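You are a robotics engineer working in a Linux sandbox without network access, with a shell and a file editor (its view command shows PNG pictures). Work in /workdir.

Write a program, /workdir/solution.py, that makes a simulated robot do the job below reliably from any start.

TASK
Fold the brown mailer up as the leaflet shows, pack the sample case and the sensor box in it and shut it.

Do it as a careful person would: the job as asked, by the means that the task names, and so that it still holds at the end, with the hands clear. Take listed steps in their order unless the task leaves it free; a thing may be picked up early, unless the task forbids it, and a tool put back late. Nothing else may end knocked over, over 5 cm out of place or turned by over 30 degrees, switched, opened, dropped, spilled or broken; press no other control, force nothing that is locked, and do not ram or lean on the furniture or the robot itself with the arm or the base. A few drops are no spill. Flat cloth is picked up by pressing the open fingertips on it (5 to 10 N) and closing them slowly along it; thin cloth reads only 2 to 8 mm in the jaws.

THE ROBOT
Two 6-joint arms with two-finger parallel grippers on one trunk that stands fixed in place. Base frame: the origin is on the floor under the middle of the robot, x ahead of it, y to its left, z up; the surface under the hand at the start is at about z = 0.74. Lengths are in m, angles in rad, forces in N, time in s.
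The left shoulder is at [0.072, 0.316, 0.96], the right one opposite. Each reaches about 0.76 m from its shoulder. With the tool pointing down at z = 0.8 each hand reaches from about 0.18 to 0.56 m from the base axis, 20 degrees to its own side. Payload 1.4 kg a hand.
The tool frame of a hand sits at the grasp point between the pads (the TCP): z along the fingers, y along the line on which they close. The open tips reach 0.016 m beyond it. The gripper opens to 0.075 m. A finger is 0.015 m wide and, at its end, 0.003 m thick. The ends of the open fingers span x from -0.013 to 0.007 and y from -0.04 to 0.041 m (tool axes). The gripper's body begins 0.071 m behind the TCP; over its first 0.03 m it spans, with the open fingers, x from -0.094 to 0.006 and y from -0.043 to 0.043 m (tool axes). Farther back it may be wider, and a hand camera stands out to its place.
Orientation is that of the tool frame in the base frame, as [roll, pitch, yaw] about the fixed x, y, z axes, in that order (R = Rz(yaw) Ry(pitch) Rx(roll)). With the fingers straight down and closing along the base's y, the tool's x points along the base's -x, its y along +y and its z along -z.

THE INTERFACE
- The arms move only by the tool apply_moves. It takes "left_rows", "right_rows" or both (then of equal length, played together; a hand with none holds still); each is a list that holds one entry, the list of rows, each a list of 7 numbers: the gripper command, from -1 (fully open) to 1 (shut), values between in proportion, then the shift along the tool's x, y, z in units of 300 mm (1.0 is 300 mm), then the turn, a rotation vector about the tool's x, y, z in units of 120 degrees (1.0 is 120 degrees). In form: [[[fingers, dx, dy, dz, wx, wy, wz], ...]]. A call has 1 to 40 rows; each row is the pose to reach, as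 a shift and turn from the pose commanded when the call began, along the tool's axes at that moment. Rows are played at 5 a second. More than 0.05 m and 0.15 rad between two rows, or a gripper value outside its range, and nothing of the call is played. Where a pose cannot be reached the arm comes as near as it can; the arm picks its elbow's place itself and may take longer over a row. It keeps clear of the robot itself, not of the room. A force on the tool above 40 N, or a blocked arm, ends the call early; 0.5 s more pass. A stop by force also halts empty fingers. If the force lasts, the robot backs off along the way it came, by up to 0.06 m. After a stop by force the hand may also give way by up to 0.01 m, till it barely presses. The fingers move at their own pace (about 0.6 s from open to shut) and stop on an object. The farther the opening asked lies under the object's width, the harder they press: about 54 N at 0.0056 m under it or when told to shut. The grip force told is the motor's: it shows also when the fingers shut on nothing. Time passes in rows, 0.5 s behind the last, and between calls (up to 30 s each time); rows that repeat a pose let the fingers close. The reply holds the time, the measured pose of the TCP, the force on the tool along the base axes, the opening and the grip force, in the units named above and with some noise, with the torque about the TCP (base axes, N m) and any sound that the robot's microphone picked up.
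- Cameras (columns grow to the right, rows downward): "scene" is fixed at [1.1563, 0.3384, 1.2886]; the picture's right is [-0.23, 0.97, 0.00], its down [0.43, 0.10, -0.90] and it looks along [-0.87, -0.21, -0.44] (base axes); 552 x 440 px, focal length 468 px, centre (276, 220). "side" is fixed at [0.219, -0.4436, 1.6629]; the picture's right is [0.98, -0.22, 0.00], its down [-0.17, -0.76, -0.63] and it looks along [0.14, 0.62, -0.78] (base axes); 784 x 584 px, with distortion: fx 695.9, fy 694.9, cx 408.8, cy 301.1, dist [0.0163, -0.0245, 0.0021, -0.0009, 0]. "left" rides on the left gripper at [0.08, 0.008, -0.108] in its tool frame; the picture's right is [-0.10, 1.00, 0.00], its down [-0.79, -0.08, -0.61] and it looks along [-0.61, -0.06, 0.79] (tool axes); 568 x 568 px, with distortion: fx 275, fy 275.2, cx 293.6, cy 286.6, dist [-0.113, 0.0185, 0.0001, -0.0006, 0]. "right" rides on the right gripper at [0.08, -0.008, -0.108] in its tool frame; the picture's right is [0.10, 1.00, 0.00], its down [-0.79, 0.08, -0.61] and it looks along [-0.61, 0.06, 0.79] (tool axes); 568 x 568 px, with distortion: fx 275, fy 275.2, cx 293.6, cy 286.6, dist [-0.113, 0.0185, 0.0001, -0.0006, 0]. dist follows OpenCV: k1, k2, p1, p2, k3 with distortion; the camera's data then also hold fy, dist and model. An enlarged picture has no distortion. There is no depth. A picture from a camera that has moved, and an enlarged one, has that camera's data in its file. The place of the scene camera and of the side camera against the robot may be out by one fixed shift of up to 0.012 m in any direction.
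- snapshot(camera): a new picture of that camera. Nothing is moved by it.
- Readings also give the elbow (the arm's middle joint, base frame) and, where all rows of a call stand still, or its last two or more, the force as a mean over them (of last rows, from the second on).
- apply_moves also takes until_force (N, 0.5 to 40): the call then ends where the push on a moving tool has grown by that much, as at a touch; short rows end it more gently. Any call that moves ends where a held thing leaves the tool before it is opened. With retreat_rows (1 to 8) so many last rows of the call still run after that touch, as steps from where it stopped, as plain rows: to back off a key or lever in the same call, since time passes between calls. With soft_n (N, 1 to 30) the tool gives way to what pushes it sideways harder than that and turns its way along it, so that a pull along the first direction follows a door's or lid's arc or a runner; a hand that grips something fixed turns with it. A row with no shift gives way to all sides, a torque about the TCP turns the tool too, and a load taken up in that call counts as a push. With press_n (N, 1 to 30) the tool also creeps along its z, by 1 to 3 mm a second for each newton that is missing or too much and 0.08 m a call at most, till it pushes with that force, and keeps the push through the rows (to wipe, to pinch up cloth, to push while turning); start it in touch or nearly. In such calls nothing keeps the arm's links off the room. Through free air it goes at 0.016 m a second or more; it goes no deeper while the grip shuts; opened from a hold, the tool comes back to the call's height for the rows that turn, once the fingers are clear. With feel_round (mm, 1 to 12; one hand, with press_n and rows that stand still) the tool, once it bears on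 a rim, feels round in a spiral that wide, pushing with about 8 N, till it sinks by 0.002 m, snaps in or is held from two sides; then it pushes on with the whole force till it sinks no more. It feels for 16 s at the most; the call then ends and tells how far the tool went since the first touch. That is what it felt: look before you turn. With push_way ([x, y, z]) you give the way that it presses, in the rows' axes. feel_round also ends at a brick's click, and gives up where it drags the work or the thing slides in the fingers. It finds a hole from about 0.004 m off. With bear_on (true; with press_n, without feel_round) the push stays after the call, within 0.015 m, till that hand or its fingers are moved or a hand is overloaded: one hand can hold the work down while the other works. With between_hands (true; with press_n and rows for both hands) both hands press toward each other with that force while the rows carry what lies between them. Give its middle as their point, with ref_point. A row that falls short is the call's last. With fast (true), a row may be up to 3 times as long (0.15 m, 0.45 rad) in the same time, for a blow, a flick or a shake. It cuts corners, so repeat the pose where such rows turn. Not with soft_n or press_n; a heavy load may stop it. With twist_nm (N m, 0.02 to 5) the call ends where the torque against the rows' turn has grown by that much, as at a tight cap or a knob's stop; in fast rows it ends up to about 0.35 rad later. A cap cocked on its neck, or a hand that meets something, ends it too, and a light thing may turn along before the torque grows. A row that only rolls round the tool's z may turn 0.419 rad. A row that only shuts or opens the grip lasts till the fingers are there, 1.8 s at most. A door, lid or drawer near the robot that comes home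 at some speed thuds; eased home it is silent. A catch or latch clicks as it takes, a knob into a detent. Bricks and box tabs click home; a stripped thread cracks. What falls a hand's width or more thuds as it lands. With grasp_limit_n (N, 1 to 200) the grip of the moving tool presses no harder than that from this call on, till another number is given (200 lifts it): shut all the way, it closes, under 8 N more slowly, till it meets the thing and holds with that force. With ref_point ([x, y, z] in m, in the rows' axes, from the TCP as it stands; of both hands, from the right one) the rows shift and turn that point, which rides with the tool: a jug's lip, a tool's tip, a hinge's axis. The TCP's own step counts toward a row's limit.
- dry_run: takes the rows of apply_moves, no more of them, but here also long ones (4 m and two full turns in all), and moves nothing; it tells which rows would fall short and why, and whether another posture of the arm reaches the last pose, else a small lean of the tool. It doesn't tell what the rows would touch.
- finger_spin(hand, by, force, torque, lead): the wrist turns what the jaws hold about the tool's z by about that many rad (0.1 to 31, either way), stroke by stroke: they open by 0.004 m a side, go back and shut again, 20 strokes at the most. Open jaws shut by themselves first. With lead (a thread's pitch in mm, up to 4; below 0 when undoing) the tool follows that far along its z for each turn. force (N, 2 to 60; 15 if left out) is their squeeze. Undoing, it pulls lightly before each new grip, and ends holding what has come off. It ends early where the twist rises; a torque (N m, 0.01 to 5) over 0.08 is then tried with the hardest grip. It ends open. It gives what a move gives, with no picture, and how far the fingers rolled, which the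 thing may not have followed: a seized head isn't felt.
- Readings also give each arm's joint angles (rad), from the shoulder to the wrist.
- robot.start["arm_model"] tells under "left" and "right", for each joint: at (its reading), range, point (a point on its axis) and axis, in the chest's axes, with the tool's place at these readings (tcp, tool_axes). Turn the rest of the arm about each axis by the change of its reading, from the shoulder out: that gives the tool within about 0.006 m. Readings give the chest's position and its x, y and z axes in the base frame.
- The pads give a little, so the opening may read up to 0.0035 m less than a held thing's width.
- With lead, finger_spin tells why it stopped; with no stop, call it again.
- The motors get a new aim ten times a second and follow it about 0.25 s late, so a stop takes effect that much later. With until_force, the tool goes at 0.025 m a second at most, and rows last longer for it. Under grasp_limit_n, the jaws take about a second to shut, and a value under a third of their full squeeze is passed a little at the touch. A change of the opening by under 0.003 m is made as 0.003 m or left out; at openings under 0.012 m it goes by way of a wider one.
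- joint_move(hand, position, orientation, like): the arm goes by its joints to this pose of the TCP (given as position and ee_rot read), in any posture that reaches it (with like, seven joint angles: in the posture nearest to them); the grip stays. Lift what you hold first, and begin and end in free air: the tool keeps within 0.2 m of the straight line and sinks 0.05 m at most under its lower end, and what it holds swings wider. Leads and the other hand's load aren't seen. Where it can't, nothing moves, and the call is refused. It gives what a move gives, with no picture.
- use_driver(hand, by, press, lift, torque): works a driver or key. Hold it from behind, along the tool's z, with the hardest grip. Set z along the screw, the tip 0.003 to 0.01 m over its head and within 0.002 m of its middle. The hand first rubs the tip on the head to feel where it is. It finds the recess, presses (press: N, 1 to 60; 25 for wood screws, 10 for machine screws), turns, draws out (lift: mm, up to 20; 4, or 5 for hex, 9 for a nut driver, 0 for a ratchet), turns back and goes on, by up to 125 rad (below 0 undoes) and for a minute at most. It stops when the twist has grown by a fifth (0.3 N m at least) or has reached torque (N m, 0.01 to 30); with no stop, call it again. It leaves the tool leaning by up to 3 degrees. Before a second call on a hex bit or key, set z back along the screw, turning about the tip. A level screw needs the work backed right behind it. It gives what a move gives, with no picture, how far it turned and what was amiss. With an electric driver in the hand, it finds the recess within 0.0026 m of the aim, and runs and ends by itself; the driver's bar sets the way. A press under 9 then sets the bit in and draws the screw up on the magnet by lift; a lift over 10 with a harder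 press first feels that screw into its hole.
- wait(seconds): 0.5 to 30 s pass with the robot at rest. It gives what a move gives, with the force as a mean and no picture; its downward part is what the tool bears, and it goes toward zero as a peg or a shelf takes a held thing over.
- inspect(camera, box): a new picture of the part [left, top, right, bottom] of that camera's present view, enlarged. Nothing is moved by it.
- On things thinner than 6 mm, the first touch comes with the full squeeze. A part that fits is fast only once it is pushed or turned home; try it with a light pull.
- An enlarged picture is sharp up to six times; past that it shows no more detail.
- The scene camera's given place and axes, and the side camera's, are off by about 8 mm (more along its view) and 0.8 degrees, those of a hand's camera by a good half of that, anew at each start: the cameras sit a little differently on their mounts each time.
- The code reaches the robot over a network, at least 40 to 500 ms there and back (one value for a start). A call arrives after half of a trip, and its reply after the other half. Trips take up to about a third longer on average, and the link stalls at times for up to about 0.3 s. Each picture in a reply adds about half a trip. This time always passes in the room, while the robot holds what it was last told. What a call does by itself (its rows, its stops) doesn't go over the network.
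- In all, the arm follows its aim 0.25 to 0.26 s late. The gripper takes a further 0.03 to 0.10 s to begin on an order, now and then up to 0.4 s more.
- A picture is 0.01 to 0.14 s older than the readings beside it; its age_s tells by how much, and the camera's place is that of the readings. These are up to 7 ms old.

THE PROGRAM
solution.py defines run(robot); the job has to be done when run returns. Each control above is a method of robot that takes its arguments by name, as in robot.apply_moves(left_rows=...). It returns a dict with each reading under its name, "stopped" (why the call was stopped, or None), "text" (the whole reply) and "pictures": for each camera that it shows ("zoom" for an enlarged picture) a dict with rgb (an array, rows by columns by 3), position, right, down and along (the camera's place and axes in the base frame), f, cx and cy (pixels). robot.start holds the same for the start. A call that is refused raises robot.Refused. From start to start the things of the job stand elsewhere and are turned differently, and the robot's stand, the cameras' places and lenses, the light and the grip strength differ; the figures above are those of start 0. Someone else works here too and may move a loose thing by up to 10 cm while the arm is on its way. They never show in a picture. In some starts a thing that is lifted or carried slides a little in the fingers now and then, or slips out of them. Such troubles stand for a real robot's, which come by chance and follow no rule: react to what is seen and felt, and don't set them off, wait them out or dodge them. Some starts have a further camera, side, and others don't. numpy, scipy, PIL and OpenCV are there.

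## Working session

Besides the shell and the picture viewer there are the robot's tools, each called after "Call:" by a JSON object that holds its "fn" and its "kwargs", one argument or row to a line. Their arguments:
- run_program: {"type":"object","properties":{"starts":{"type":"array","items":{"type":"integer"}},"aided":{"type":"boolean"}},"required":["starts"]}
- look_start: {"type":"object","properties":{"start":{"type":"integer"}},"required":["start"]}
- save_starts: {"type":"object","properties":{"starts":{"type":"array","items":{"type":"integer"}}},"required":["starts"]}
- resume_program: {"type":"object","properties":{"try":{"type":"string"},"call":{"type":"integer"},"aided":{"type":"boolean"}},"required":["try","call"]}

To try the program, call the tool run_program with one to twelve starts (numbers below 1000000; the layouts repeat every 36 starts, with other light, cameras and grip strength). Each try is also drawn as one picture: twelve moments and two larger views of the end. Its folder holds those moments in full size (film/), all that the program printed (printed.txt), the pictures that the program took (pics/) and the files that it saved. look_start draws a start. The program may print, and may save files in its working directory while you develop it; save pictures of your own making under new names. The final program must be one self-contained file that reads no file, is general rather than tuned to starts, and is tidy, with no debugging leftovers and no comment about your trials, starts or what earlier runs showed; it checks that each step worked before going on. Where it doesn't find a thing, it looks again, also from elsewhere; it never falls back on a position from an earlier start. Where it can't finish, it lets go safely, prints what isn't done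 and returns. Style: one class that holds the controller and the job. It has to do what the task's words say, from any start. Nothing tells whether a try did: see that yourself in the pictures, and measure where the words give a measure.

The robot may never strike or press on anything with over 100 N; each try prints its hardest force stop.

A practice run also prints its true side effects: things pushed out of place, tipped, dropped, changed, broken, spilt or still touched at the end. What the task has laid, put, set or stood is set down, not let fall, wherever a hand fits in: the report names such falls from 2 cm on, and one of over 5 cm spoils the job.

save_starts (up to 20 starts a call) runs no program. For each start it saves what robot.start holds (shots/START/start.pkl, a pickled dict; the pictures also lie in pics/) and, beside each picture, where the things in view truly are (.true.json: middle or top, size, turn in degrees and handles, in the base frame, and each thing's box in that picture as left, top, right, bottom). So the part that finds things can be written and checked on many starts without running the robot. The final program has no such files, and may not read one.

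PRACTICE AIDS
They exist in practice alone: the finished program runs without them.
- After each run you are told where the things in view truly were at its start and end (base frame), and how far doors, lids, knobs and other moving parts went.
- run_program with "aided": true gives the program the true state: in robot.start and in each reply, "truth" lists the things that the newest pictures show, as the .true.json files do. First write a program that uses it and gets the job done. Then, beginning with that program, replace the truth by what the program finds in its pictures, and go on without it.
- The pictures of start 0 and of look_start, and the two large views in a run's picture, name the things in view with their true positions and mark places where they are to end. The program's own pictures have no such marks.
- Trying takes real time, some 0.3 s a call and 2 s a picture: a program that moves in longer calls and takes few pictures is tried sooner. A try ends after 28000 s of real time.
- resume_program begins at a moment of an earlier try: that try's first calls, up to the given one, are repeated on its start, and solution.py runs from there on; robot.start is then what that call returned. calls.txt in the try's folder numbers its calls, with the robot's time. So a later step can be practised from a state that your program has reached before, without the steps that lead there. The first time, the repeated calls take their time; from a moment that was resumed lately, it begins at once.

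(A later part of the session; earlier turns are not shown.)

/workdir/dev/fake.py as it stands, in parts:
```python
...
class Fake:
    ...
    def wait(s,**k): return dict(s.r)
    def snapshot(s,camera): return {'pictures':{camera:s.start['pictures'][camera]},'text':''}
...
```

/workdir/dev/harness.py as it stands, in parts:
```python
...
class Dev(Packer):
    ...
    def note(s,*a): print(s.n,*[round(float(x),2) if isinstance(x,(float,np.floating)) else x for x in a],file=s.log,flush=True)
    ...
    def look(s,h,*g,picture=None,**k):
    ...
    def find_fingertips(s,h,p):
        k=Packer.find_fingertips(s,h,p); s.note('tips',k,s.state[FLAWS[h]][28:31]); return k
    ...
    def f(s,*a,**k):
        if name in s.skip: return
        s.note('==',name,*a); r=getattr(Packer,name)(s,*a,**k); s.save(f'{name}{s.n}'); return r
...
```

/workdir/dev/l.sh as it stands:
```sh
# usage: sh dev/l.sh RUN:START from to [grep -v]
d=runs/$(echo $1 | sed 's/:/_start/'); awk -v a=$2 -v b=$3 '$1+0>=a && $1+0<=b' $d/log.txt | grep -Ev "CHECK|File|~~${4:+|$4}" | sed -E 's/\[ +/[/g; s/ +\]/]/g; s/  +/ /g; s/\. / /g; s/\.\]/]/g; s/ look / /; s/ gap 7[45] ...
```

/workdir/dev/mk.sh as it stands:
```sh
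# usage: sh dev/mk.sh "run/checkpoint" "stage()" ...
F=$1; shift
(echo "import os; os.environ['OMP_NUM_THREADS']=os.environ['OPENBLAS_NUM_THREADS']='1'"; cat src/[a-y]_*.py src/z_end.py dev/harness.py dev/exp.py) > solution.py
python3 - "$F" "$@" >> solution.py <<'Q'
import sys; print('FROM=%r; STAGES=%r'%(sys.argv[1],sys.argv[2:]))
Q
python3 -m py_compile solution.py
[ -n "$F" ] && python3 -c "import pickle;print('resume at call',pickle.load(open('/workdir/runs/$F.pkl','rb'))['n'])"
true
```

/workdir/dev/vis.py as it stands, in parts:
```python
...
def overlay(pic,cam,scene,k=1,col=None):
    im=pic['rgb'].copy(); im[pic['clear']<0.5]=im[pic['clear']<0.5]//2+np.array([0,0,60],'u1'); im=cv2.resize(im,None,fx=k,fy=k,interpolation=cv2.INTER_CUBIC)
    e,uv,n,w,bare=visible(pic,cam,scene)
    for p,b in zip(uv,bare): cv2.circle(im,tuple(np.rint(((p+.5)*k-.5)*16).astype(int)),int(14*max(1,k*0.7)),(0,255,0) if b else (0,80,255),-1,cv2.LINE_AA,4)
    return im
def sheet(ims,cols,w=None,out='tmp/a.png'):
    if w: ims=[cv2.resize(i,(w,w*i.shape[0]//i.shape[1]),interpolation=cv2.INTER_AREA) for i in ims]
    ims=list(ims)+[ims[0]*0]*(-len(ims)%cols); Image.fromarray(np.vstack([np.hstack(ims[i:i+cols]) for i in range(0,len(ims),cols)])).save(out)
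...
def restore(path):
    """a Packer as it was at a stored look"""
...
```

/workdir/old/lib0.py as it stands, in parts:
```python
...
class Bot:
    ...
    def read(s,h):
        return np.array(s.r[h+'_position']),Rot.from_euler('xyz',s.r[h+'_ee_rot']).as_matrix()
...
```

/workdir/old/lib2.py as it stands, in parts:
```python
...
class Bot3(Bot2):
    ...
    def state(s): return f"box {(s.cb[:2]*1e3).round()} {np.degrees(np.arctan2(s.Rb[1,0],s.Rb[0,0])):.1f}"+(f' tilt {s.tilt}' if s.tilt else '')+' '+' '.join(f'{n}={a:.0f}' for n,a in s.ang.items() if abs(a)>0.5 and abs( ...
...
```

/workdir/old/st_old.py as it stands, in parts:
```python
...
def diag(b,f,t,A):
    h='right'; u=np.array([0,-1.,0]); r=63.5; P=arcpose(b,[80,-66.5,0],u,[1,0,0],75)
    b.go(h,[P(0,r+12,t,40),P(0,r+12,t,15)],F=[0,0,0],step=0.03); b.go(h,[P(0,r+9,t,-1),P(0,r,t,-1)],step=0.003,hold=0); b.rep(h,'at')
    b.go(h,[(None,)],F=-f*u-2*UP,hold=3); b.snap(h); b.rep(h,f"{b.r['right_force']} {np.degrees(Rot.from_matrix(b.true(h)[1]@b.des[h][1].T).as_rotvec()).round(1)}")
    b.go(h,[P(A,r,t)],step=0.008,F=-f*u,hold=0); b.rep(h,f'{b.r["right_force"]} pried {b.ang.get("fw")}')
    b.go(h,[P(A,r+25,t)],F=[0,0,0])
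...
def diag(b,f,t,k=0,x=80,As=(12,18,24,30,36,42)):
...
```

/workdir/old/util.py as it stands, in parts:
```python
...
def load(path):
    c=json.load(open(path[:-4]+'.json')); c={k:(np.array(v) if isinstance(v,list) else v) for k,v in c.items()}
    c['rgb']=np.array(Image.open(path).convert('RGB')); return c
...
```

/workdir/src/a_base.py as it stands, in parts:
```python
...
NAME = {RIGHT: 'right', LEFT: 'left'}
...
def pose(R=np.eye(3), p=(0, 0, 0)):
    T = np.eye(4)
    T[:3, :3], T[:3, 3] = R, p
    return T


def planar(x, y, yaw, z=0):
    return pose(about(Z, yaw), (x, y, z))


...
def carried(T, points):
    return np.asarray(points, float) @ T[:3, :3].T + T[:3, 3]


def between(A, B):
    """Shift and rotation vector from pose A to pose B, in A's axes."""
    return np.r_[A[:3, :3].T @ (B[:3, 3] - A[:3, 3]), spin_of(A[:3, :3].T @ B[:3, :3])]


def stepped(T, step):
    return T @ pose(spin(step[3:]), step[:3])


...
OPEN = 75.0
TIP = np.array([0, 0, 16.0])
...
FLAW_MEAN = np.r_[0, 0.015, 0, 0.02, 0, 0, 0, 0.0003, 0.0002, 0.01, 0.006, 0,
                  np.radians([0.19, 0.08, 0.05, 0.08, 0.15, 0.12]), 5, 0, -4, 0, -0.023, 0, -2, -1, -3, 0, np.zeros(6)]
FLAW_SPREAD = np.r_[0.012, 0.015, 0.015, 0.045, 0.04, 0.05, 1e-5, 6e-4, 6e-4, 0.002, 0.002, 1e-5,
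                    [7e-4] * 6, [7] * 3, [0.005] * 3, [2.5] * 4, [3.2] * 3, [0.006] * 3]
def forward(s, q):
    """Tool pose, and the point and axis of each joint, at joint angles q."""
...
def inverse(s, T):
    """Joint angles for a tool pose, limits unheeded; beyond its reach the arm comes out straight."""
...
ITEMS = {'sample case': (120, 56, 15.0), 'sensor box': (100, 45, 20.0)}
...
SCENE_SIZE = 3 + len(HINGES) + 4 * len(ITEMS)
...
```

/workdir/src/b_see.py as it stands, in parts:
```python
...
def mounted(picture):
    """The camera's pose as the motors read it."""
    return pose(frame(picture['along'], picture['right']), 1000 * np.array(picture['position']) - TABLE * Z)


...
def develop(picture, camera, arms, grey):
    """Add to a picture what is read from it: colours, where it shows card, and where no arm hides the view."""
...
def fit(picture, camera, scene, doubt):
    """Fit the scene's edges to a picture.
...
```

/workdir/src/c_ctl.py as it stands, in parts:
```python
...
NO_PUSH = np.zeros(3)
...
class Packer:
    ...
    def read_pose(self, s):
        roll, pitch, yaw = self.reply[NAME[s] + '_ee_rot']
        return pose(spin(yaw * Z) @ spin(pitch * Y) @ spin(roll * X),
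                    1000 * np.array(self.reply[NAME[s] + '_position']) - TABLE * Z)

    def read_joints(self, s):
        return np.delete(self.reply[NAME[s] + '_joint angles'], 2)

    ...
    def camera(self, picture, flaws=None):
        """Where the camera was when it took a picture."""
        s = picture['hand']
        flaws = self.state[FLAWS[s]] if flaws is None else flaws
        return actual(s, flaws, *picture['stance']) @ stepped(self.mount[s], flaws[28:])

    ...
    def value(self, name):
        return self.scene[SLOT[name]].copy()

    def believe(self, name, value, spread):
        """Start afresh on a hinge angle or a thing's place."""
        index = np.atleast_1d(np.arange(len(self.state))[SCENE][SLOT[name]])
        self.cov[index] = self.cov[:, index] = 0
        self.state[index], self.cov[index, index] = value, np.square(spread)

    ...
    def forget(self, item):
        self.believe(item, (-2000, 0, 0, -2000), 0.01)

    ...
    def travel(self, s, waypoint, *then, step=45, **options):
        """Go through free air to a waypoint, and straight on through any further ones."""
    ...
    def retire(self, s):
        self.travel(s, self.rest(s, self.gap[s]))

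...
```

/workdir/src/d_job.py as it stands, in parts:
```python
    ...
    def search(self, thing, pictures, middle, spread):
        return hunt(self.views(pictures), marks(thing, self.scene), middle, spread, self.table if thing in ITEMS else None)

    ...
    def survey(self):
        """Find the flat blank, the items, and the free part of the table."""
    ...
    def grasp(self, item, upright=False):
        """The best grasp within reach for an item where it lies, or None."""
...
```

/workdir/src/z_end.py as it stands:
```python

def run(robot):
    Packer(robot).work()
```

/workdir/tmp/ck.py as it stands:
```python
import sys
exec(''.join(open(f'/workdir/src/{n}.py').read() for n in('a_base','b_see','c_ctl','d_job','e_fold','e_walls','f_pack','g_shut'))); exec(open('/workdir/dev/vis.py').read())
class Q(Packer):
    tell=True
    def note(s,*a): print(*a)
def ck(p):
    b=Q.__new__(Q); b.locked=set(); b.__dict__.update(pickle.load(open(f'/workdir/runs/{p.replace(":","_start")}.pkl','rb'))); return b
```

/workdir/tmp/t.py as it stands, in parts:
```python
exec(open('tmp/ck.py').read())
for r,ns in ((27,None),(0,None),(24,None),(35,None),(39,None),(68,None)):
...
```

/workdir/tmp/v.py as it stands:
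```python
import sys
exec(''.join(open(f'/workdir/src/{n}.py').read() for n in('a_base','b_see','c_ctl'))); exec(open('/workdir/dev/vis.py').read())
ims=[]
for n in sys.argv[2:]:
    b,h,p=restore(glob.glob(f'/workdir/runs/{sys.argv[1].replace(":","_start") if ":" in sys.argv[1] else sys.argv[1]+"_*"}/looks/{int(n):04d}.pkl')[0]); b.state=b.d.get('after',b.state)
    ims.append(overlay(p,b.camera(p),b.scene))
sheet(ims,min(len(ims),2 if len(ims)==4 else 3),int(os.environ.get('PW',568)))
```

```bash
cd /workdir; PW=480 python3 tmp/v.py 113:53 36 57 109; grep -E "depth|sensor box \[" runs/113_start53/log.txt | head -3
```

```text
34 depth 728.0
34 sensor box [ 588.4 -166.3 -130.3] 0.88
55 sensor box [ 659.1 -195.2 -120.6] 0.81
```

View /workdir/tmp/a.png

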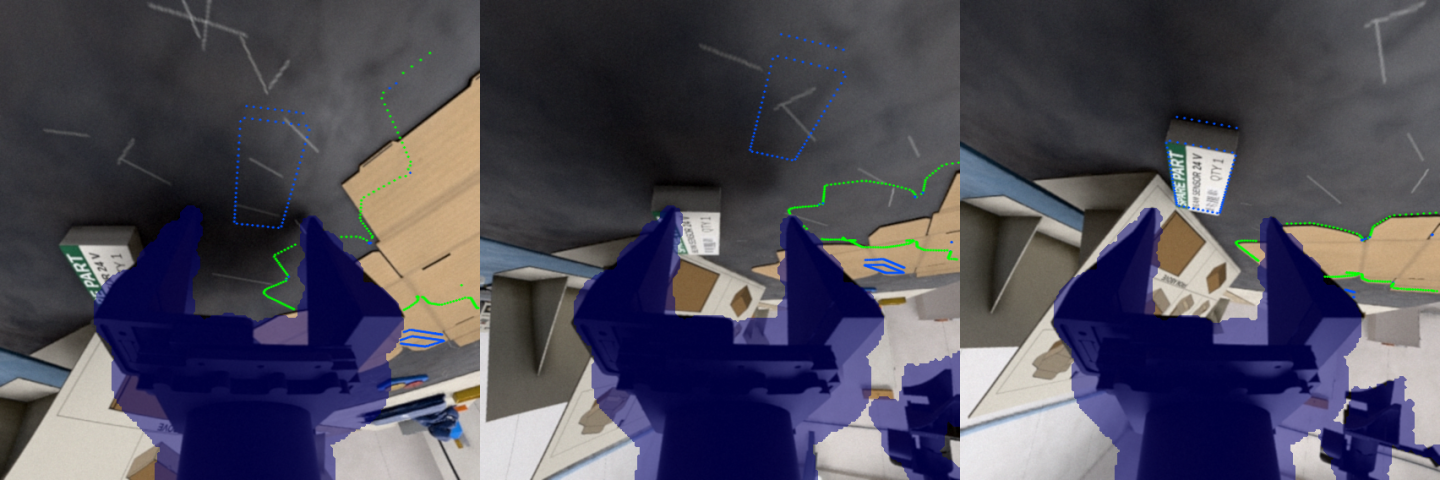

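```bash
cd /workdir; W=130 sh dev/l.sh 113:53 0 34; for d in runs/113_*; do echo $d $(grep " look " $d/log.txt | awk '$1>34' | head -14 | grep -o " d\[[^]]*\]" | sed -E 's/d\[ *//; s/\]//' | awk '{printf "%d ", sqrt($1*$1+$2*$2+$3*$3)}'); done
```

```text
0 == work()
0 == survey
11 blank [457.8 62.8 -81.9] 0.74
11 r 0.94 d[0.5 58.7 -0.2] box[396.4 62.1 -84.6] e[8.4 17.1 -5.6]
11 r 0.91 d[3.6 14.3 -2.7] box[371.1 55.6 -81.2] e[-16.9 10.6 -2.2]
11 r 0.92 d[-7.8 -2.8 -0.2] box[363.4 52.7 -79.6] e[-24.6 7.7 -0.6]
11 r 0.00 d[0 0 0] box[363.4 52.7 -79.6] e[-24.6 7.7 -0.6]
13 tips 2 [-2.7 2.1 -4.7]
13 r 0.94 d[-1.1 5.4 5.2] box[360.9 47.1 -79.6] e[-27.1 2.1 -0.6]
15 tips 2 [-3.1 2.3 -4.7]
15 r 0.94 d[-1.2 2.2 2.3] box[360.9 46.3 -79.7] e[-27.1 1.3 -0.7]
17 tips 2 [-3.1 2.6 -4.7]
17 r 0.91 d[0.5 -0.4 0.6] box[360.8 46.3 -79.6] e[-27.2 1.3 -0.6]
27 blank [395.7 40.3 -76.1] 0.9
27 l 0.95 d[5.4 4.3 -10.8] box[393.7 45.9 -76.5] e[5.7 0.9 2.5]
27 l 0.91 d[0.7 -3.1 -0.7] box[387.4 46.3 -78.1] e[-0.6 1.3 0.9]
27 l 0.98 d[3.9 3.2 2.6] box[387.8 48.6 -78.8] e[-0.2 3.6 0.2]
27 l 0.98 d[0.3 -0.7 -0.2] box[387.5 49.2 -78.8] e[-0.5 4.2 0.2]
29 tips 2 [1.5 -1.8 8.8]
29 l 0.85 d[0.1 -0.3 0.4] box[386.1 48.7 -79] e[-1.9 3.7 0]
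31 tips 2 [1.7 -1.9 9]
31 l 0.98 d[0.2 -0.1 1.1] box[386 48.9 -79] e[-2 3.9 -0]
33 tips 2 [1.8 -1.8 9.2]
33 l 0.95 d[-0.1 -0.4 -0.2] box[386.2 48.7 -79] e[-1.8 3.7 0]
34 depth 728.0
34 sample case [514.5 433.9 125.5] 0.74
34 sensor box [588.4 -166.3 -130.3] 0.88
34 == clear_away
runs/113_start104 2 12 2 2 4 3 1 0 0 1 0 1 1 0
runs/113_start37 14 0 0 4 1 1 0 1 3 1 1 0 0 2
runs/113_start44 4 2 0 6 1 0 0 0 0 0
runs/113_start45 3 0 9 1 1 1 1 1 6 2 1 0 0 2
runs/113_start49 3 1 2 1 2 1 0 9 1 0 2 3 2 0
runs/113_start53 0 0 18 11 0 0 0 0 24 17 0 1 3 0
runs/113_start58 3 2 20 0 0 1 2 1 0 2 3 1 1 0
runs/113_start59 1 1 1 0 0 0 9 5 1 1 0 1 2 2
runs/113_start61 12 1 0 0 1 0 1 2 2 1 1 1 0 2
runs/113_start66 2 5 13 1 1 1 0 0 0 1 5 1 0 0
runs/113_start70 25 2 1 17 15 1 1 2 0 2 0 1 0 0
runs/113_start75 1 0 2 1 1 6 0 2 0 3 2 1 1 0
```

```bash
cd /workdir; grep -n "def restore" -A14 dev/vis.py; cat > tmp/recal.py <<'Q'
exec(open('tmp/ck.py').read()); import glob,sys
np.set_printoptions(precision=1,suppress=True,linewidth=200)
def tipof(b,p): return carried(np.linalg.inv(b.box)@b.camera(p)@np.linalg.inv(b.mount[p['hand']]),TIP)
for run in sys.argv[1:]:
    fs=sorted(glob.glob(f'runs/{run.replace(":","_start")}/looks/*.pkl'))
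    L=[(int(f[-8:-4]),f) for f in fs]
    sv=glob.glob(f'runs/{run.replace(":","_start")}/survey*.pkl')[0]; n0=int(re.search(r'survey(\d+)',sv)[1])
    first=[restore(f)[2] for n,f in L if n<=n0]
    later=[(n,restore(f)) for n,f in L if n0<n<=n0+int(os.environ.get('N',26)) and 'after' in pickle.load(open(f,'rb'))][:6]
    for passes in (0,1):
        b=ck(run+f'/survey{n0}'); b.tell=False
        for k in range(passes):
            b.cov[:68]=b.cov[:,:68]=0; b.cov[range(68),range(68)]=np.r_[FLAW_SPREAD,FLAW_SPREAD]**2
            b.believe('mailer',b.value('mailer'),(30,30,5))
            for it in ITEMS: b.forget(it)
            for p in first: b.look(p['hand'],picture=p)
        out=[]
        for it in ITEMS: b.forget(it)
        for n,(c,h,p) in later:
            st,cv=b.state.copy(),b.cov.copy(); t0=tipof(b,p); seen=b.look(h,picture=p)['mailer']
            out.append(f"{n}{NAME[h][0]}:{seen:.1f}{tipof(b,p)-t0}")
        print(run,passes,b.value('mailer'),*out)
Q
time python3 tmp/recal.py 113:53 113:70 113:58 113:37 2>&1 | sed -E 's/\[ +/[/g; s/  +/ /g'
```

```text
28:def restore(path):
29-    """a Packer as it was at a stored look"""
30-    d=pickle.load(open(path,'rb')); b=Packer.__new__(Packer)
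31-    for k in('state','cov','sent','push','grey','joints','gap','heading','mount'): setattr(b,k,d[k])
32-    b.trim={s:np.zeros(3) for s in SIDES}; b.reply=d['reply']; h=d['h']; rgb=cv2.imdecode(d['jpg'],1)
33-    class R:
34-        def snapshot(camera): return {'pictures':{camera:dict(d['pic'],rgb=rgb)}}
35-    b.robot=R; b.d=d; return b,h,b.shoot(h)
113:53 0 [386.2 48.7 -79. ] 36r:0.1[0. 0. 0.] 57r:0.1[0. 0. 0.]
113:53 1 [372.2 43.3 -79.9] 36r:0.2[0. 0. 0.] 57r:0.1[0. 0. 0.]
113:70 0 [371.1 139.1 -176.9] 37r:0.9[-25.3 -5.5 -0.1] 40r:0.9[2.6 -0.2 0. ] 48r:0.8[0.6 -1. -0.2] 60r:0.1[0. 0. 0.] 61l:0.1[0. 0. 0.]
113:70 1 [378.2 140.4 -177.1] 37r:0.9[-1.5 -0.4 0.7] 40r:0.9[1.1 -0.1 -0.1] 48r:0.8[0.3 -0.5 0.1] 60r:0.2[0. 0. 0.] 61l:0.1[0. 0. 0.]
113:58 0 [391.3 82.3 -69.4] 36l:0.0[0. 0. 0.] 44l:0.9[0.4 -1.8 -0.1] 47r:0.9[-21.5 -6.5 0.4] 49r:0.9[0.1 -0.9 -0.2] 57r:0.7[-0.7 -0.6 0.4]
113:58 1 [390.9 83. -69.5] 36l:0.0[0. 0. 0.] 44l:0.9[0.7 -2.2 -0.2] 47r:0.9[0. 1. 0.3] 49r:0.9[0.3 -0.6 -0.2] 57r:0.7[-0.5 -0.4 0.6]
113:37 0 [417.1 106.9 25.7] 36r:0.8[-7.6 10.4 -0.4] 44r:0.0[0. 0. 0.] 48l:1.0[0.5 0. -0.3] 53r:0.9[-2.2 4.2 -0.2]
113:37 1 [415.2 106.9 25.8] 36r:0.8[-0.7 0.2 -0.4] 44r:0.0[0. 0. 0.] 48l:1.0[0.7 -0.2 -0.2] 53r:0.9[-2.2 0.1 -0.6]
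real	0m15.963s
user	0m30.291s
sys	0m0.653s
```

```bash
cd /workdir; cat > tmp/recal2.py <<'Q'
exec(open('tmp/recal.py').read().split('for run in')[0])
run='113:53'; D='runs/113_start53/looks/'
first=[restore(f)[2] for f in sorted(glob.glob(D+'*.pkl')) if int(f[-8:-4])<=34]
b=ck(run+'/survey34')
for it in ITEMS: b.forget(it)
for k in range(3):
    b.cov[:68]=b.cov[:,:68]=0; b.cov[range(68),range(68)]=np.r_[FLAW_SPREAD,FLAW_SPREAD]**2
    b.believe('mailer',b.value('mailer'),(30,30,5)); o=[]
    for i,p in enumerate(first):
        if i%7>3: b.find_fingertips(p['hand'],p)
        t0=tipof(b,p); s=b.look(p['hand'],picture=p)['mailer']; o.append(f'{s:.1f}/{np.linalg.norm(tipof(b,p)-t0):.0f}')
    print(b.value('mailer'),*o); print(((b.state[:34]-FLAW_MEAN)/FLAW_SPREAD).round(1))
ims=[]
for n in (36,57,109,112):
    p=restore(D+f'{n:04d}.pkl')[2]; ims.append(overlay(p,b.camera(p),b.scene))
    st,cv=b.state.copy(),b.cov.copy(); t0=tipof(b,p); s=b.look(1,picture=p)['mailer']; print(n,s,tipof(b,p)-t0,p['stance'][0]*57.3,p.get('age_s')); b.state,b.cov=st,cv
sheet(ims[:3],3,400)
Q
python3 tmp/recal2.py | sed -E 's/\[ +/[/g; s/  +/ /g'; sed -n 34,37p runs/113_start53/calls.txt
```

```text
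[372.4 43.5 -79.9] 0.0/0 0.9/30 0.9/3 0.9/2 1.0/3 0.9/2 0.9/1 1.0/15 0.9/11 1.0/3 1.0/2 0.8/1 1.0/1 1.0/1
[-1.2 -0.2 0.5 3.1 -1.1 -0.5 0. 0.1 0.2 0.2 0.2 0. -1.4 0.3 0.4 0.6 0.1 -0.3 2.2 0.2 -0.5 1. 2.5 -0.5 -0.7 -0.5 0.2 -0.8 -1. 0.9 -1.5 0.4 0.6 1.1]
[372.3 43.1 -79.9] 0.0/0 0.9/3 0.9/3 0.9/1 1.0/2 0.9/2 0.9/1 1.0/1 0.9/2 1.0/1 1.0/1 0.8/1 1.0/0 1.0/0
[-1.2 -0.5 0.5 3.2 -1.1 -0.6 0. 0.5 0.2 0.4 0.3 0. -1.8 0.5 0.5 0.8 0.1 -0.4 2.2 0.2 -0.6 1. 3. -0.5 -0.8 -0.6 -0.1 -0.9 -1. 0.9 -1.6 0.4 0.6 1.1]
[372.3 42.9 -79.9] 0.0/0 0.9/3 0.9/3 0.9/1 1.0/1 0.9/2 0.9/1 1.0/1 0.9/2 1.0/1 1.0/1 0.8/1 1.0/0 1.0/0
[-1.2 -0.7 0.4 3.2 -1.1 -0.6 0. 0.7 0.2 0.6 0.3 0. -2.1 0.7 0.6 1. 0. -0.5 2.3 0.2 -0.7 0.9 3.3 -0.5 -0.8 -0.7 -0.3 -1. -1. 0.9 -1.6 0.4 0.5 1.1]
36 0.18488132882509623 [0. 0. 0.] [14.8 67.3 33.5 55.6 86.3 -33.5] 0.015
57 0.05490974543838308 [0. 0. 0.] [3.5 67.1 31. 40.6 63.3 -48.8] 0.017
109 0.8402224183650937 [-5.2 -22.4 -0.2] [4.9 66.3 42. 35. 64. -54.4] 0.015
112 0.6582345882092452 [0.3 -2.3 0. ] [16.5 55.6 67.5 10.3 94.9 -84.7] 0.018
34 89.7 s apply_moves
35 93.7 s apply_moves
36 93.8 s snapshot
37 94.1 s snapshot
```

View /workdir/tmp/a.png

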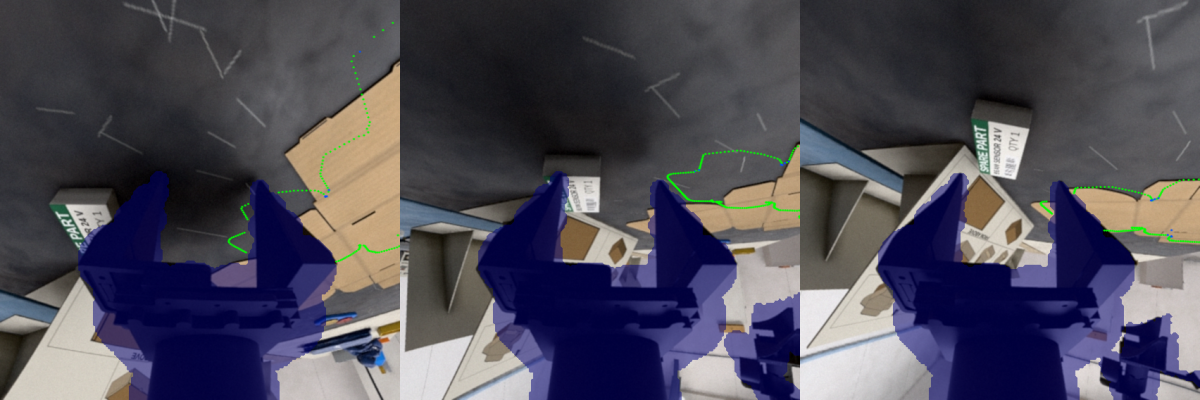

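```bash
cd /workdir; cat > tmp/drift.py <<'Q'
exec(open('tmp/ck.py').read()); import glob
np.set_printoptions(precision=1,suppress=True,linewidth=200)
allv=[]
for f in sorted(glob.glob('runs/113_*/looks/*.pkl')):
    d=pickle.load(open(f,'rb')); b=Q.__new__(Q); b.reply=d['reply']; h=d['h']
    T=mounted(d['pic'])@np.linalg.inv(d['mount'][h]); e=between(b.read_pose(h),T); q=b.read_joints(h)
    k=between(forward(h,q)[0],b.read_pose(h))
    allv.append((np.linalg.norm(e[:3]),np.linalg.norm(k[:3])))
    if allv[-1][0]>4 or allv[-1][1]>3 or 'start53' in f and int(f[-8:-4]) in (36,57,109): print(f[9:],NAME[h][0],'moved',e[:3],np.degrees(e[3:]),'kin',k[:3],'q2 %.0f'%np.degrees(q[2]))
print(np.percentile(allv,[50,90,99],axis=0))
Q
python3 tmp/drift.py | sed -E 's/\[ +/[/g; s/  +/ /g' | tail -25
```

```text
start45/looks/0013.pkl r moved [-3.3 1.6 -1.9] [-0.2 -0.5 -0.2] kin [-0.5 0.4 -0.6] q2 37
start53/looks/0036.pkl r moved [-1.7 -1.1 -1.8] [0.2 -0.5 -0.1] kin [-0.1 0.3 0.1] q2 34
start53/looks/0037.pkl r moved [-10.4 -6.4 -8.9] [1.4 -2. -0.5] kin [-0.1 0.3 0.1] q2 34
start53/looks/0057.pkl r moved [-1.1 -1.3 -1.3] [0.2 -0.3 -0.3] kin [-0.2 0.1 0.4] q2 31
start53/looks/0058.pkl r moved [11. 4.3 4.4] [-0.4 0.3 -0.4] kin [-0.2 0.1 0.4] q2 31
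start53/looks/0082.pkl r moved [-7.6 -7.6 -3.1] [1.3 -1.4 -1.2] kin [-0.6 -0. -0.3] q2 35
start53/looks/0103.pkl r moved [6.8 9.4 -8.2] [-1.6 0.7 -0.2] kin [0.8 -0.6 0.6] q2 34
start53/looks/0109.pkl r moved [0.2 -0.5 -0.2] [-0. -0.1 0.1] kin [0.6 0.5 0.3] q2 42
[[0.7 0.4]
 [1.5 0.7]
 [3. 0.9]]
```

```bash
cd /workdir; cat > dev/exp.py <<'Q'
def _e(s):
    it='sensor box'; h,hold=s.grasp(it); W=(pose(p=45*Z)@planar(*s.value(it))@hold,OPEN)
    def watch(tag,n=8):
        T0=s.read_pose(h); o=[]
        for k in range(n):
            r=s.robot.snapshot(camera=NAME[h]); T=mounted(r['pictures'][NAME[h]])@np.linalg.inv(s.mount[h]); o.append(np.rint(T[:3,3]-T0[:3,3]).astype(int).tolist())
        s.note(tag,s.reply['clock'],o)
    s.travel(h,W); watch('fast')
    s.reply=s.robot.wait(seconds=1.5); watch('waited',5); s.look(h)
    s.retire(h); s.travel(h,W,step=20); watch('slow')
    s.look(h)
Dev.e=_e
Q
sh dev/mk.sh "113_start53/survey34" "e()"
```

```text
resume at call 34
```

Call:
{"fn": "resume_program", "kwargs": {
  "try": "113_start53",
  "call": 34
}}

```text
start 53: the program ran to its end; ended at 107 s after 27 calls; force stops 1, the hardest at 40 N; side effects: none; picture: runs/117_start53/film.png
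truly, at the start (base frame, m): brown mailer middle [0.388, 0.045, 0.741], turned -79.0 degrees; sample case middle [0.531, 0.441, 0.749], turned 135.0 degrees; brown mailer inside top [0.392, 0.046, 0.743], turned -79.0 degrees; sensor box middle [0.612, -0.17, 0.75], turned -129.0 degrees; brown mailer left outer wall middle [0.362, 0.183, 0.741], turned to 0.0 degrees (shut 90.0, open 0.0); brown mailer left wall top middle [0.355, 0.219, 0.741], turned to 0.0 degrees (shut 90.0, open 0.0); brown mailer left inner wall middle [0.348, 0.253, 0.741], turned to 0.0 degrees (shut 90.0, open 0.0); brown mailer left back ear middle [0.459, 0.196, 0.741], turned to 0.0 degrees (shut 90.0, open 0.0); brown mailer left front ear middle [0.267, 0.159, 0.741], turned to -0.0 degrees (shut 90.0, open 0.0); brown mailer back wall middle [0.486, 0.064, 0.741], turned to -0.0 degrees (shut 90.0, open 0.0); brown mailer left lid wing middle [0.559, 0.202, 0.741], turned to 0.0 degrees (shut 90.0, open 0.0); brown mailer front wall middle [0.292, 0.026, 0.741], turned to 0.0 degrees (shut 90.0, open 0.0); brown mailer lid middle [0.581, 0.082, 0.741], turned to -0.0 degrees (shut 90.0, open 0.0); brown mailer right outer wall middle [0.415, -0.093, 0.741], turned to 0.0 degrees (shut 90.0, open 0.0); brown mailer right inner wall middle [0.429, -0.163, 0.741], turned to 0.0 degrees (shut 90.0, open 0.0); brown mailer right back ear middle [0.51, -0.069, 0.741], turned to 0.0 degrees (shut 90.0, open 0.0)
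truly, at the end (base frame, m): brown mailer middle [0.388, 0.045, 0.741], turned -79.0 degrees; sample case middle [0.531, 0.441, 0.749], turned 135.0 degrees; brown mailer inside top [0.392, 0.046, 0.743], turned -79.0 degrees; sensor box middle [0.67, -0.212, 0.75], turned -128.0 degrees; brown mailer right back ear middle [0.51, -0.069, 0.741], turned to 0.0 degrees (shut 90.0, open 0.0); brown mailer right inner wall middle [0.429, -0.163, 0.741], turned to 0.0 degrees (shut 90.0, open 0.0); brown mailer right lid wing middle [0.606, -0.036, 0.741], turned to 0.0 degrees (shut 90.0, open 0.0); brown mailer right wall top middle [0.422, -0.129, 0.741], turned to 0.0 degrees (shut 90.0, open 0.0); brown mailer right outer wall middle [0.415, -0.093, 0.741], turned to 0.0 degrees (shut 90.0, open 0.0); brown mailer left inner wall middle [0.348, 0.253, 0.741], turned to 0.0 degrees (shut 90.0, open 0.0); brown mailer left wall top middle [0.355, 0.219, 0.741], turned to 0.0 degrees (shut 90.0, open 0.0); brown mailer left outer wall middle [0.362, 0.183, 0.741], turned to 0.0 degrees (shut 90.0, open 0.0); brown mailer left back ear middle [0.459, 0.196, 0.741], turned to 0.0 degrees (shut 90.0, open 0.0); brown mailer back wall middle [0.486, 0.064, 0.741], turned to -0.0 degrees (shut 90.0, open 0.0); brown mailer lid middle [0.581, 0.082, 0.741], turned to -0.0 degrees (shut 90.0, open 0.0); brown mailer right front ear middle [0.318, -0.106, 0.741], turned to -0.0 degrees (shut 90.0, open 0.0)
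truly, parts that move: brown mailer left outer wall turns from 90 (shut) to 0 (open) degrees: 0 at the start, 0 to 0 on the way, 0 at the end; brown mailer left wall top turns from 90 (shut) to 0 (open) degrees: 0 at the start, 0 to 0 on the way, 0 at the end; brown mailer left inner wall turns from 90 (shut) to 0 (open) degrees: 0 at the start, 0 to 0 on the way, 0 at the end; brown mailer left back ear turns from 90 (shut) to 0 (open) degrees: 0 at the start, 0 to 0 on the way, 0 at the end; brown mailer left front ear turns from 90 (shut) to 0 (open) degrees: -0 at the start, -0 to -0 on the way, -0 at the end; brown mailer back wall turns from 90 (shut) to 0 (open) degrees: -0 at the start, -0 to -0 on the way, -0 at the end; brown mailer left lid wing turns from 90 (shut) to 0 (open) degrees: 0 at the start, 0 to 0 on the way, 0 at the end; brown mailer front wall turns from 90 (shut) to 0 (open) degrees: 0 at the start, 0 to 0 on the way, 0 at the end
```

```bash
cd /workdir; W=220 sh dev/l.sh 117:53 0 999; sed -n 35,48p runs/117_start53/calls.txt | awk '{printf "%s ",$2}'
```

```text
34 == e()
43 fast 93.5 [[1, 0, 2], [2, 0, 5], [4, 1, 9], [6, 1, 12], [7, 2, 15], [8, 2, 18], [9, 1, 17], [9, 1, 14]]
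44 > stopped (right hand): the force on the tool passed its limit at 40 N (the readings are from after the stop); the commanded pose is now the measured one
49 waited 96.0 [[0, 0, -1], [-2, -1, -4], [-2, -1, -5], [-2, -1, -4], [0, -1, -2]]
50 r 0.87 d[1.3 10 2] box[380.1 47.3 -79.5] sampl[518.3 437.8 129](0.8) senso[586.4 -167.7 -124.7](0.0)
60 slow 106.0 [[1, 0, 2], [2, 0, 3], [2, 0, 3], [2, 0, 3], [2, 0, 3], [2, 0, 3], [2, 0, 3], [2, 0, 3]]
61 r 0.93 d[0.7 -1 -0.1] box[379.9 46.6 -79.5] sampl[519.5 440.6 130.5](0.8)
93.5 93.6 93.7 93.8 93.9 94.0 94.1 94.2 94.3 96.0 96.0 96.1 96.2 96.3 
```

```bash
cd /workdir; ls runs/117_start53/film | tr '\n' ' '; python3 - <<'Q'
import cv2,numpy as np,glob,json
fs=sorted(glob.glob('runs/117_start53/pics/*_right.png'))[-23:]
print([f[-14:-10] for f in fs])
pick=[fs[i] for i in (0,3,5,7,9,22)]
for f in pick: print(json.load(open(f[:-3]+'json')).get('age_s'),end=' ')
ims=[cv2.resize(cv2.imread(f)[60:400,100:568],None,fx=0.8,fy=0.8) for f in pick]
cv2.imwrite('tmp/a.png',np.vstack([np.hstack(ims[:3]),np.hstack(ims[3:])]))
Q
```

```text
00_0s.png 01_7s.png 02_21s.png 03_27s.png 04_40s.png 05_48s.png 06_62s.png 07_72s.png 08_86s.png 09_94s.png 10_106s.png 11_107s.png ['/050', '/051', '/052', '/053', '/054', '/055', '/056', '/057', '/059', '/060', '/061', '/062', '/063', '/064', '/068', '/070', '/071', '/072', '/073', '/074', '/075', '/076', '/077']
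0.038 0.015 0.016 0.016 0.025 0.023 
```

View /workdir/tmp/a.png

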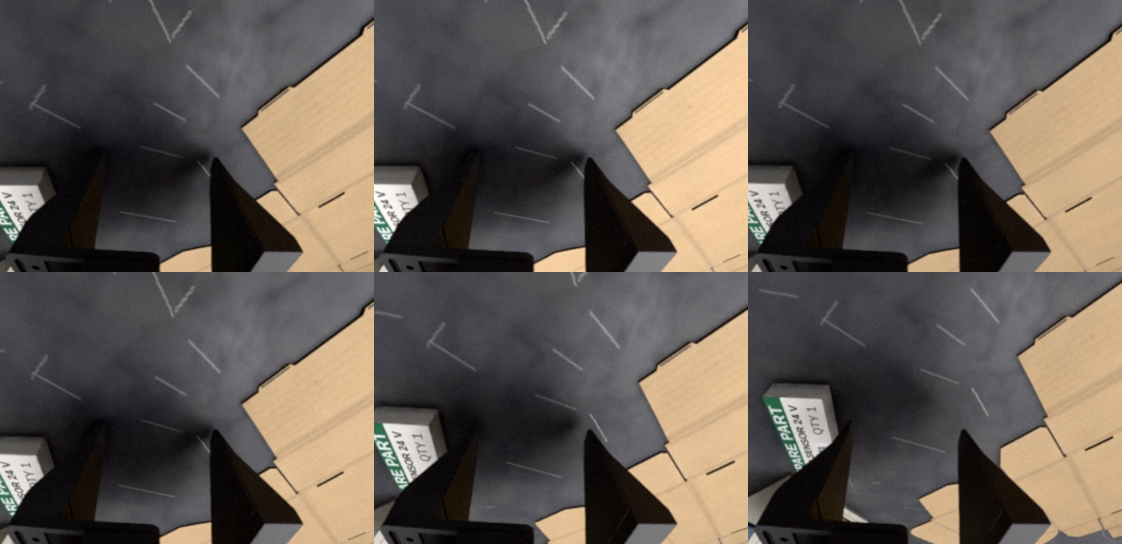

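```bash
cd /workdir; cat > tmp/truepose.py <<'Q'
exec(open('tmp/ck.py').read()); import glob,json
np.set_printoptions(precision=1,suppress=True,linewidth=200)
b,h,p0=restore('runs/117_start53/looks/0061.pkl'); b.state=b.d['after']
fs=sorted(glob.glob('runs/117_start53/pics/*_right.png'))[-23:]
cam=None
for f in fs[::-1]:
    j=json.load(open(f[:-3]+'json')); pic=dict(b.d['pic'],**{k:j[k] for k in('position','right','down','along')},rgb=cv2.imread(f)[...,::-1].copy())
    q=inverse(1,mounted(pic)@np.linalg.inv(b.mount[1])); pic.update(hand=1,stance=(q,np.zeros(6),NO_PUSH))
    develop(pic,b.camera(pic),np.array([[0,0,-999,1.]]),b.grey[1]); pic['clear']=p0['clear']
    believed=b.camera(pic); cam=believed if cam is None else cam
    for it in range(3):
        doubt=np.diag(np.r_[[12.]*3,[.03]*3,np.full(SCENE_SIZE,.01)]**2)
        sc,ch,_,shown,qual=fit(pic,cam,b.scene,doubt); cam=stepped(cam,ch[:6])
    m=np.linalg.inv(stepped(b.mount[1],b.state[28:34])); T,B=cam@m,believed@m
    if fs.index(f) in (0,3,6,7,8,9,11,13,14,15,22): print(f[-13:-10],'%.2f'%(shown@qual/shown.sum()),'tip',carried(T,TIP),'read',carried(B,TIP),'q',np.degrees(q),'dq',np.degrees(inverse(1,T)-inverse(1,B)))
Q
python3 tmp/truepose.py | sed -E 's/\[ +/[/g; s/  +/ /g'
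```

```text
077 0.53 tip [569.1 -188.7 38.5] read [570.6 -184.7 38.6] q [15. 66.5 41.4 53.1 87. -33.6] dq [-0.2 1. -2. 2. 0.5 -0.2]
070 0.53 tip [568.5 -188. 37.4] read [570.6 -184.7 38.5] q [15. 66.5 41.4 53.1 87. -33.6] dq [-0.1 0.7 -1.1 1.3 0.5 0. ]
068 0.55 tip [567.2 -187.7 35.3] read [569.7 -184.8 37.7] q [15. 66.5 41.6 53. 87. -33.6] dq [-0.1 0.3 -0.1 0.5 0.4 0.1]
064 0.52 tip [566. -187. 25.2] read [567.9 -186.3 24.5] q [15.2 69.1 39.6 54. 87.6 -34.8] dq [0.1 -1.4 2.7 -1.4 0.5 -0. ]
062 0.53 tip [561.9 -187.6 19.3] read [562.1 -187.9 17.9] q [15.2 69.7 39.8 54.6 87.6 -34.9] dq [0.2 -2.5 4.6 -3.1 0.5 -0. ]
060 0.54 tip [557.7 -188.3 13.6] read [562.5 -188.1 18.1] q [15.2 69.8 39.7 54.7 87.6 -34.9] dq [0.2 -1.5 4.1 -2.3 0.4 0.1]
059 0.55 tip [557.4 -191.9 17.3] read [564. -187.3 20.7] q [15.2 69.5 39.5 54.6 87.6 -34.8] dq [-0.1 -1.4 3.6 -1.2 0.6 -0.3]
057 0.65 tip [539.4 -193.6 6.1] read [605.8 -175.4 82.6] q [15.1 65.5 34.1 52.9 87.4 -34.5] dq [0.1 3.6 9.9 2.5 0.8 0. ]
056 0.64 tip [540. -196. 9.7] read [605.7 -175.2 85.6] q [15.1 65.4 33.6 53.4 87.2 -34.3] dq [-0.1 2.5 11.9 1.3 1. -0.2]
053 0.62 tip [539.7 -191.1 4.8] read [602.6 -175.3 81.8] q [14.9 66.7 31.7 55.2 86.5 -34. ] dq [0.1 0.8 15.6 -2.4 0.5 0.1]
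050 0.58 tip [540.4 -194.3 8.4] read [596.7 -176.7 73.3] q [14.8 67.8 31.3 56.3 86.2 -33.7] dq [-0.2 -0. 14.8 -2.2 0.8 -0. ]
```

```bash
cd /workdir; cat > tmp/q2.py <<'Q'
import pickle,glob,re,numpy as np,collections
rows=[]
for d in sorted(glob.glob('runs/1[01][0-9]_*')+glob.glob('runs/9[0-9]_*')):
    try: log=open(d+'/log.txt').read()
    except: continue
    for f in sorted(glob.glob(d+'/looks/*.pkl')):
        try: x=pickle.load(open(f,'rb'))
        except: continue
        if 'after' not in x: continue
        q=np.degrees(x['reply'][('left','right')[x['h']>0]+'_joint angles']); n=x['n']
        m=re.search(rf'(?m)^{n} look \w (\S+) d\[([^]]*)\]',log)
        if q[3]<47 and m and n>12: rows.append((round(q[3]),d[5:].replace('_start',':'),n,'lr'[x['h']>0],m[1],[round(float(v)) for v in m[2].split()]))
for r in sorted(rows): print(*r,end=' | ')
Q
python3 tmp/q2.py
```

```text
29 103:39 362 l 0.00 [0, 0, 3] | 29 103:8 36 l 0.26 [0, 0, 0] | 29 103:8 198 r 0.89 [8, 7, 0] | 31 113:53 57 r 0.02 [0, 0, 0] | 31 113:58 80 r 0.93 [0, 0, 0] | 32 112:27 450 r 0.85 [-11, 10, 0] | 33 113:59 199 r 0.83 [-1, 0, 1] | 34 103:8 68 r 0.68 [0, 1, -1] | 34 113:44 36 l 0.86 [-1, 0, 5] | 34 113:53 36 r 0.20 [0, 0, 0] | 34 113:53 102 r 0.00 [0, 0, 0] | 34 113:58 36 l 0.00 [0, 0, 3] | 34 113:59 115 r 0.92 [0, 0, -1] | 34 113:59 143 r 0.95 [0, 0, 0] | 34 116:44 36 l 0.88 [0, -5, 9] | 35 103:27 47 r 0.96 [-5, 3, 0] | 35 103:8 128 r 0.65 [0, 1, 0] | 35 113:53 81 r 0.12 [0, 0, 0] | 36 103:24 68 l 0.85 [0, 0, 0] | 36 103:27 90 l 0.93 [-1, 0, 0] | 36 103:8 88 r 0.74 [0, 0, 0] | 36 103:8 150 r 0.90 [0, 0, 0] | 36 113:45 47 r 0.90 [9, -3, 0] | 36 113:58 13 r 0.96 [0, 0, 0] | 36 113:59 227 r 0.80 [0, 0, 0] | 37 103:8 17 r 0.86 [-3, 2, -4] | 37 103:8 118 r 0.88 [-1, -2, 0] | 37 113:45 13 r 0.90 [-3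, 2, 4] | 38 103:27 59 l 0.75 [1, 1, 0] | 38 103:68 37 l 0.91 [-1, 2, 0] | 38 113:59 171 r 0.98 [0, 0, 0] | 39 103:8 78 r 0.80 [0, 0, 0] | 39 103:8 201 r 0.88 [-1, 0, 0] | 39 113:44 17 r 0.93 [-2, 1, -1] | 39 113:66 84 r 0.89 [0, -1, 1] | 39 113:70 40 r 0.88 [2, -2, 0] | 39 113:75 36 l 0.86 [1, 0, 2] | 39 117:53 50 r 0.87 [1, 10, 2] | 40 113:104 37 l 0.88 [-1, 2, 0] | 40 113:49 352 r 0.00 [0, 0, 0] | 41 103:8 159 r 0.93 [0, 0, 0] | 41 113:58 47 r 0.90 [-18, -10, 1] | 42 103:13 95 r 0.92 [1, 0, 0] | 42 113:37 76 r 0.90 [-1, 0, 0] | 42 113:53 109 r 0.84 [-5, -24, 0] | 42 113:58 49 r 0.90 [0, -1, 0] | 42 113:66 13 r 0.95 [2, 0, 1] | 42 113:66 110 r 0.90 [0, 0, 0] | 42 117:53 61 r 0.93 [1, -1, 0] | 43 103:13 45 l 0.67 [1, 0, 1] | 43 103:35 402 r 0.90 [2, 0, 0] | 43 103:39 257 r 0.55 [1, 1, 0] | 43 103:8 56 r 0.65 [9, -15, 2] | 43 113:37 15 r 0.91 [-1, -1, -1] | 43 113:37 346 r 0.64 [2, 3, 0] | 43 113:49 95 r 0.92 [0, -2, 0] | 43 113:58 75 r 0.91 [1, -1, 0] | 44 103:0 54 r 0.88 [-3, 21, 0] | 44 103:0 63 r 0.90 [1, 0, 0] | 44 103:27 87 r 0.95 [-1, -2, 0] | 44 113:75 87 r 0.91 [1, 0, 0] | 45 103:27 309 r 0.69 [2, -1, 0] | 45 103:35 36 l 0.97 [1, 0, 0] | 45 103:39 76 r 0.89 [3, -2, 0] | 45 103:8 58 r 0.84 [0, -1, 1] | 45 113:104 155 r 0.82 [0, 3, 0] | 45 113:59 87 r 0.94 [1, -1, 0] | 46 103:68 318 l 0.00 [-1, 0, 2] | 46 113:53 137 r 0.33 [0, 0, 0] | 46 113:66 101 r 0.91 [-1, 0, 0] | 47 103:24 620 r 0.78 [2, 3, 0] | 47 103:8 53 r 0.71 [0, 0, 0] | 47 103:8 148 r 0.97 [0, 0, 0] | 47 113:49 243 r 0.66 [1, -2, 0] | 47 113:53 114 r 0.46 [0, 0, 0] | 47 113:58 17 r 0.94 [0, 0, 0] | 
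```

View /workdir/runs/117_start53/film/09_94s.png

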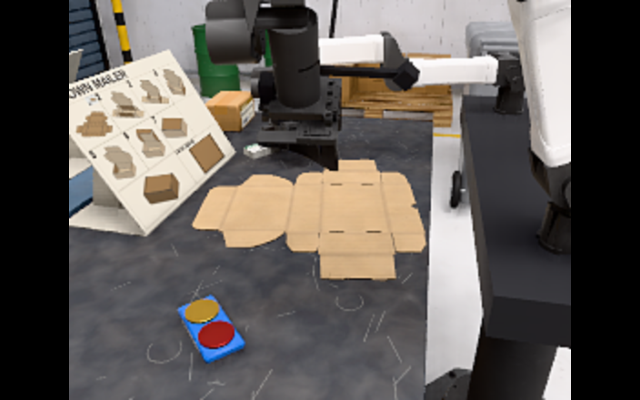

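```bash
cd /workdir; python3 - <<'Q'
exec(open('tmp/ck.py').read()); np.set_printoptions(precision=1,suppress=True,linewidth=200)
for n in (36,57,81,102,106,109,114):
    d=pickle.load(open(f'runs/113_start53/looks/{n:04d}.pkl','rb')); r=d['reply']
    print(n,np.degrees(inverse(1,d['sent'][1])),np.degrees(np.delete(r['right_joint angles'],2)),r['right_force'],r['right_moment'])
Q
```

```text
36 [ 15.   70.1  32.9  56.6  86.6 -34.6] [ 14.8  67.3  33.5  55.6  86.3 -33.5] [-13.0, -3.7, 3.0] [-0.01, 0.05, -0.06]
57 [  4.4  72.8  31.5  42.9  62.6 -49.9] [  3.5  67.1  31.   40.6  63.3 -48.8] [-13.3, -2.0, 10.1] [-0.1, 0.38, -0.31]
81 [  4.8  72.5  32.1  43.3  62.1 -51.1] [  4.   66.   34.7  40.5  62.9 -50.6] [-14.0, -1.6, 4.4] [-0.06, 0.13, -0.16]
102 [  1.2  74.2  33.2  47.5  73.5 114.2] [  0.6  69.3  33.7  44.7  72.4 112.5] [-14.3, -0.8, 3.0] [-0.12, -0.02, 0.06]
106 [ 12.2  72.9  50.1  -8.8  99.3 -86.4] [ 11.6  68.   58.1 -12.1  97.  -85.2] [-12.5, -3.1, 3.0] [0.08, 0.15, 0.04]
109 [  4.9  73.5  29.8  42.6  64.4 -52.9] [  4.9  66.3  42.   35.   64.  -54.4] [-11.7, -0.2, 0.5] [-0.12, -0.1, -0.01]
114 [  4.7  71.1  34.9  40.8  63.7 -54.2] [  4.3  64.2  46.7  34.   63.6 -56.3] [-13.2, 0.0, 0.3] [-0.15, -0.07, 0.0]
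```

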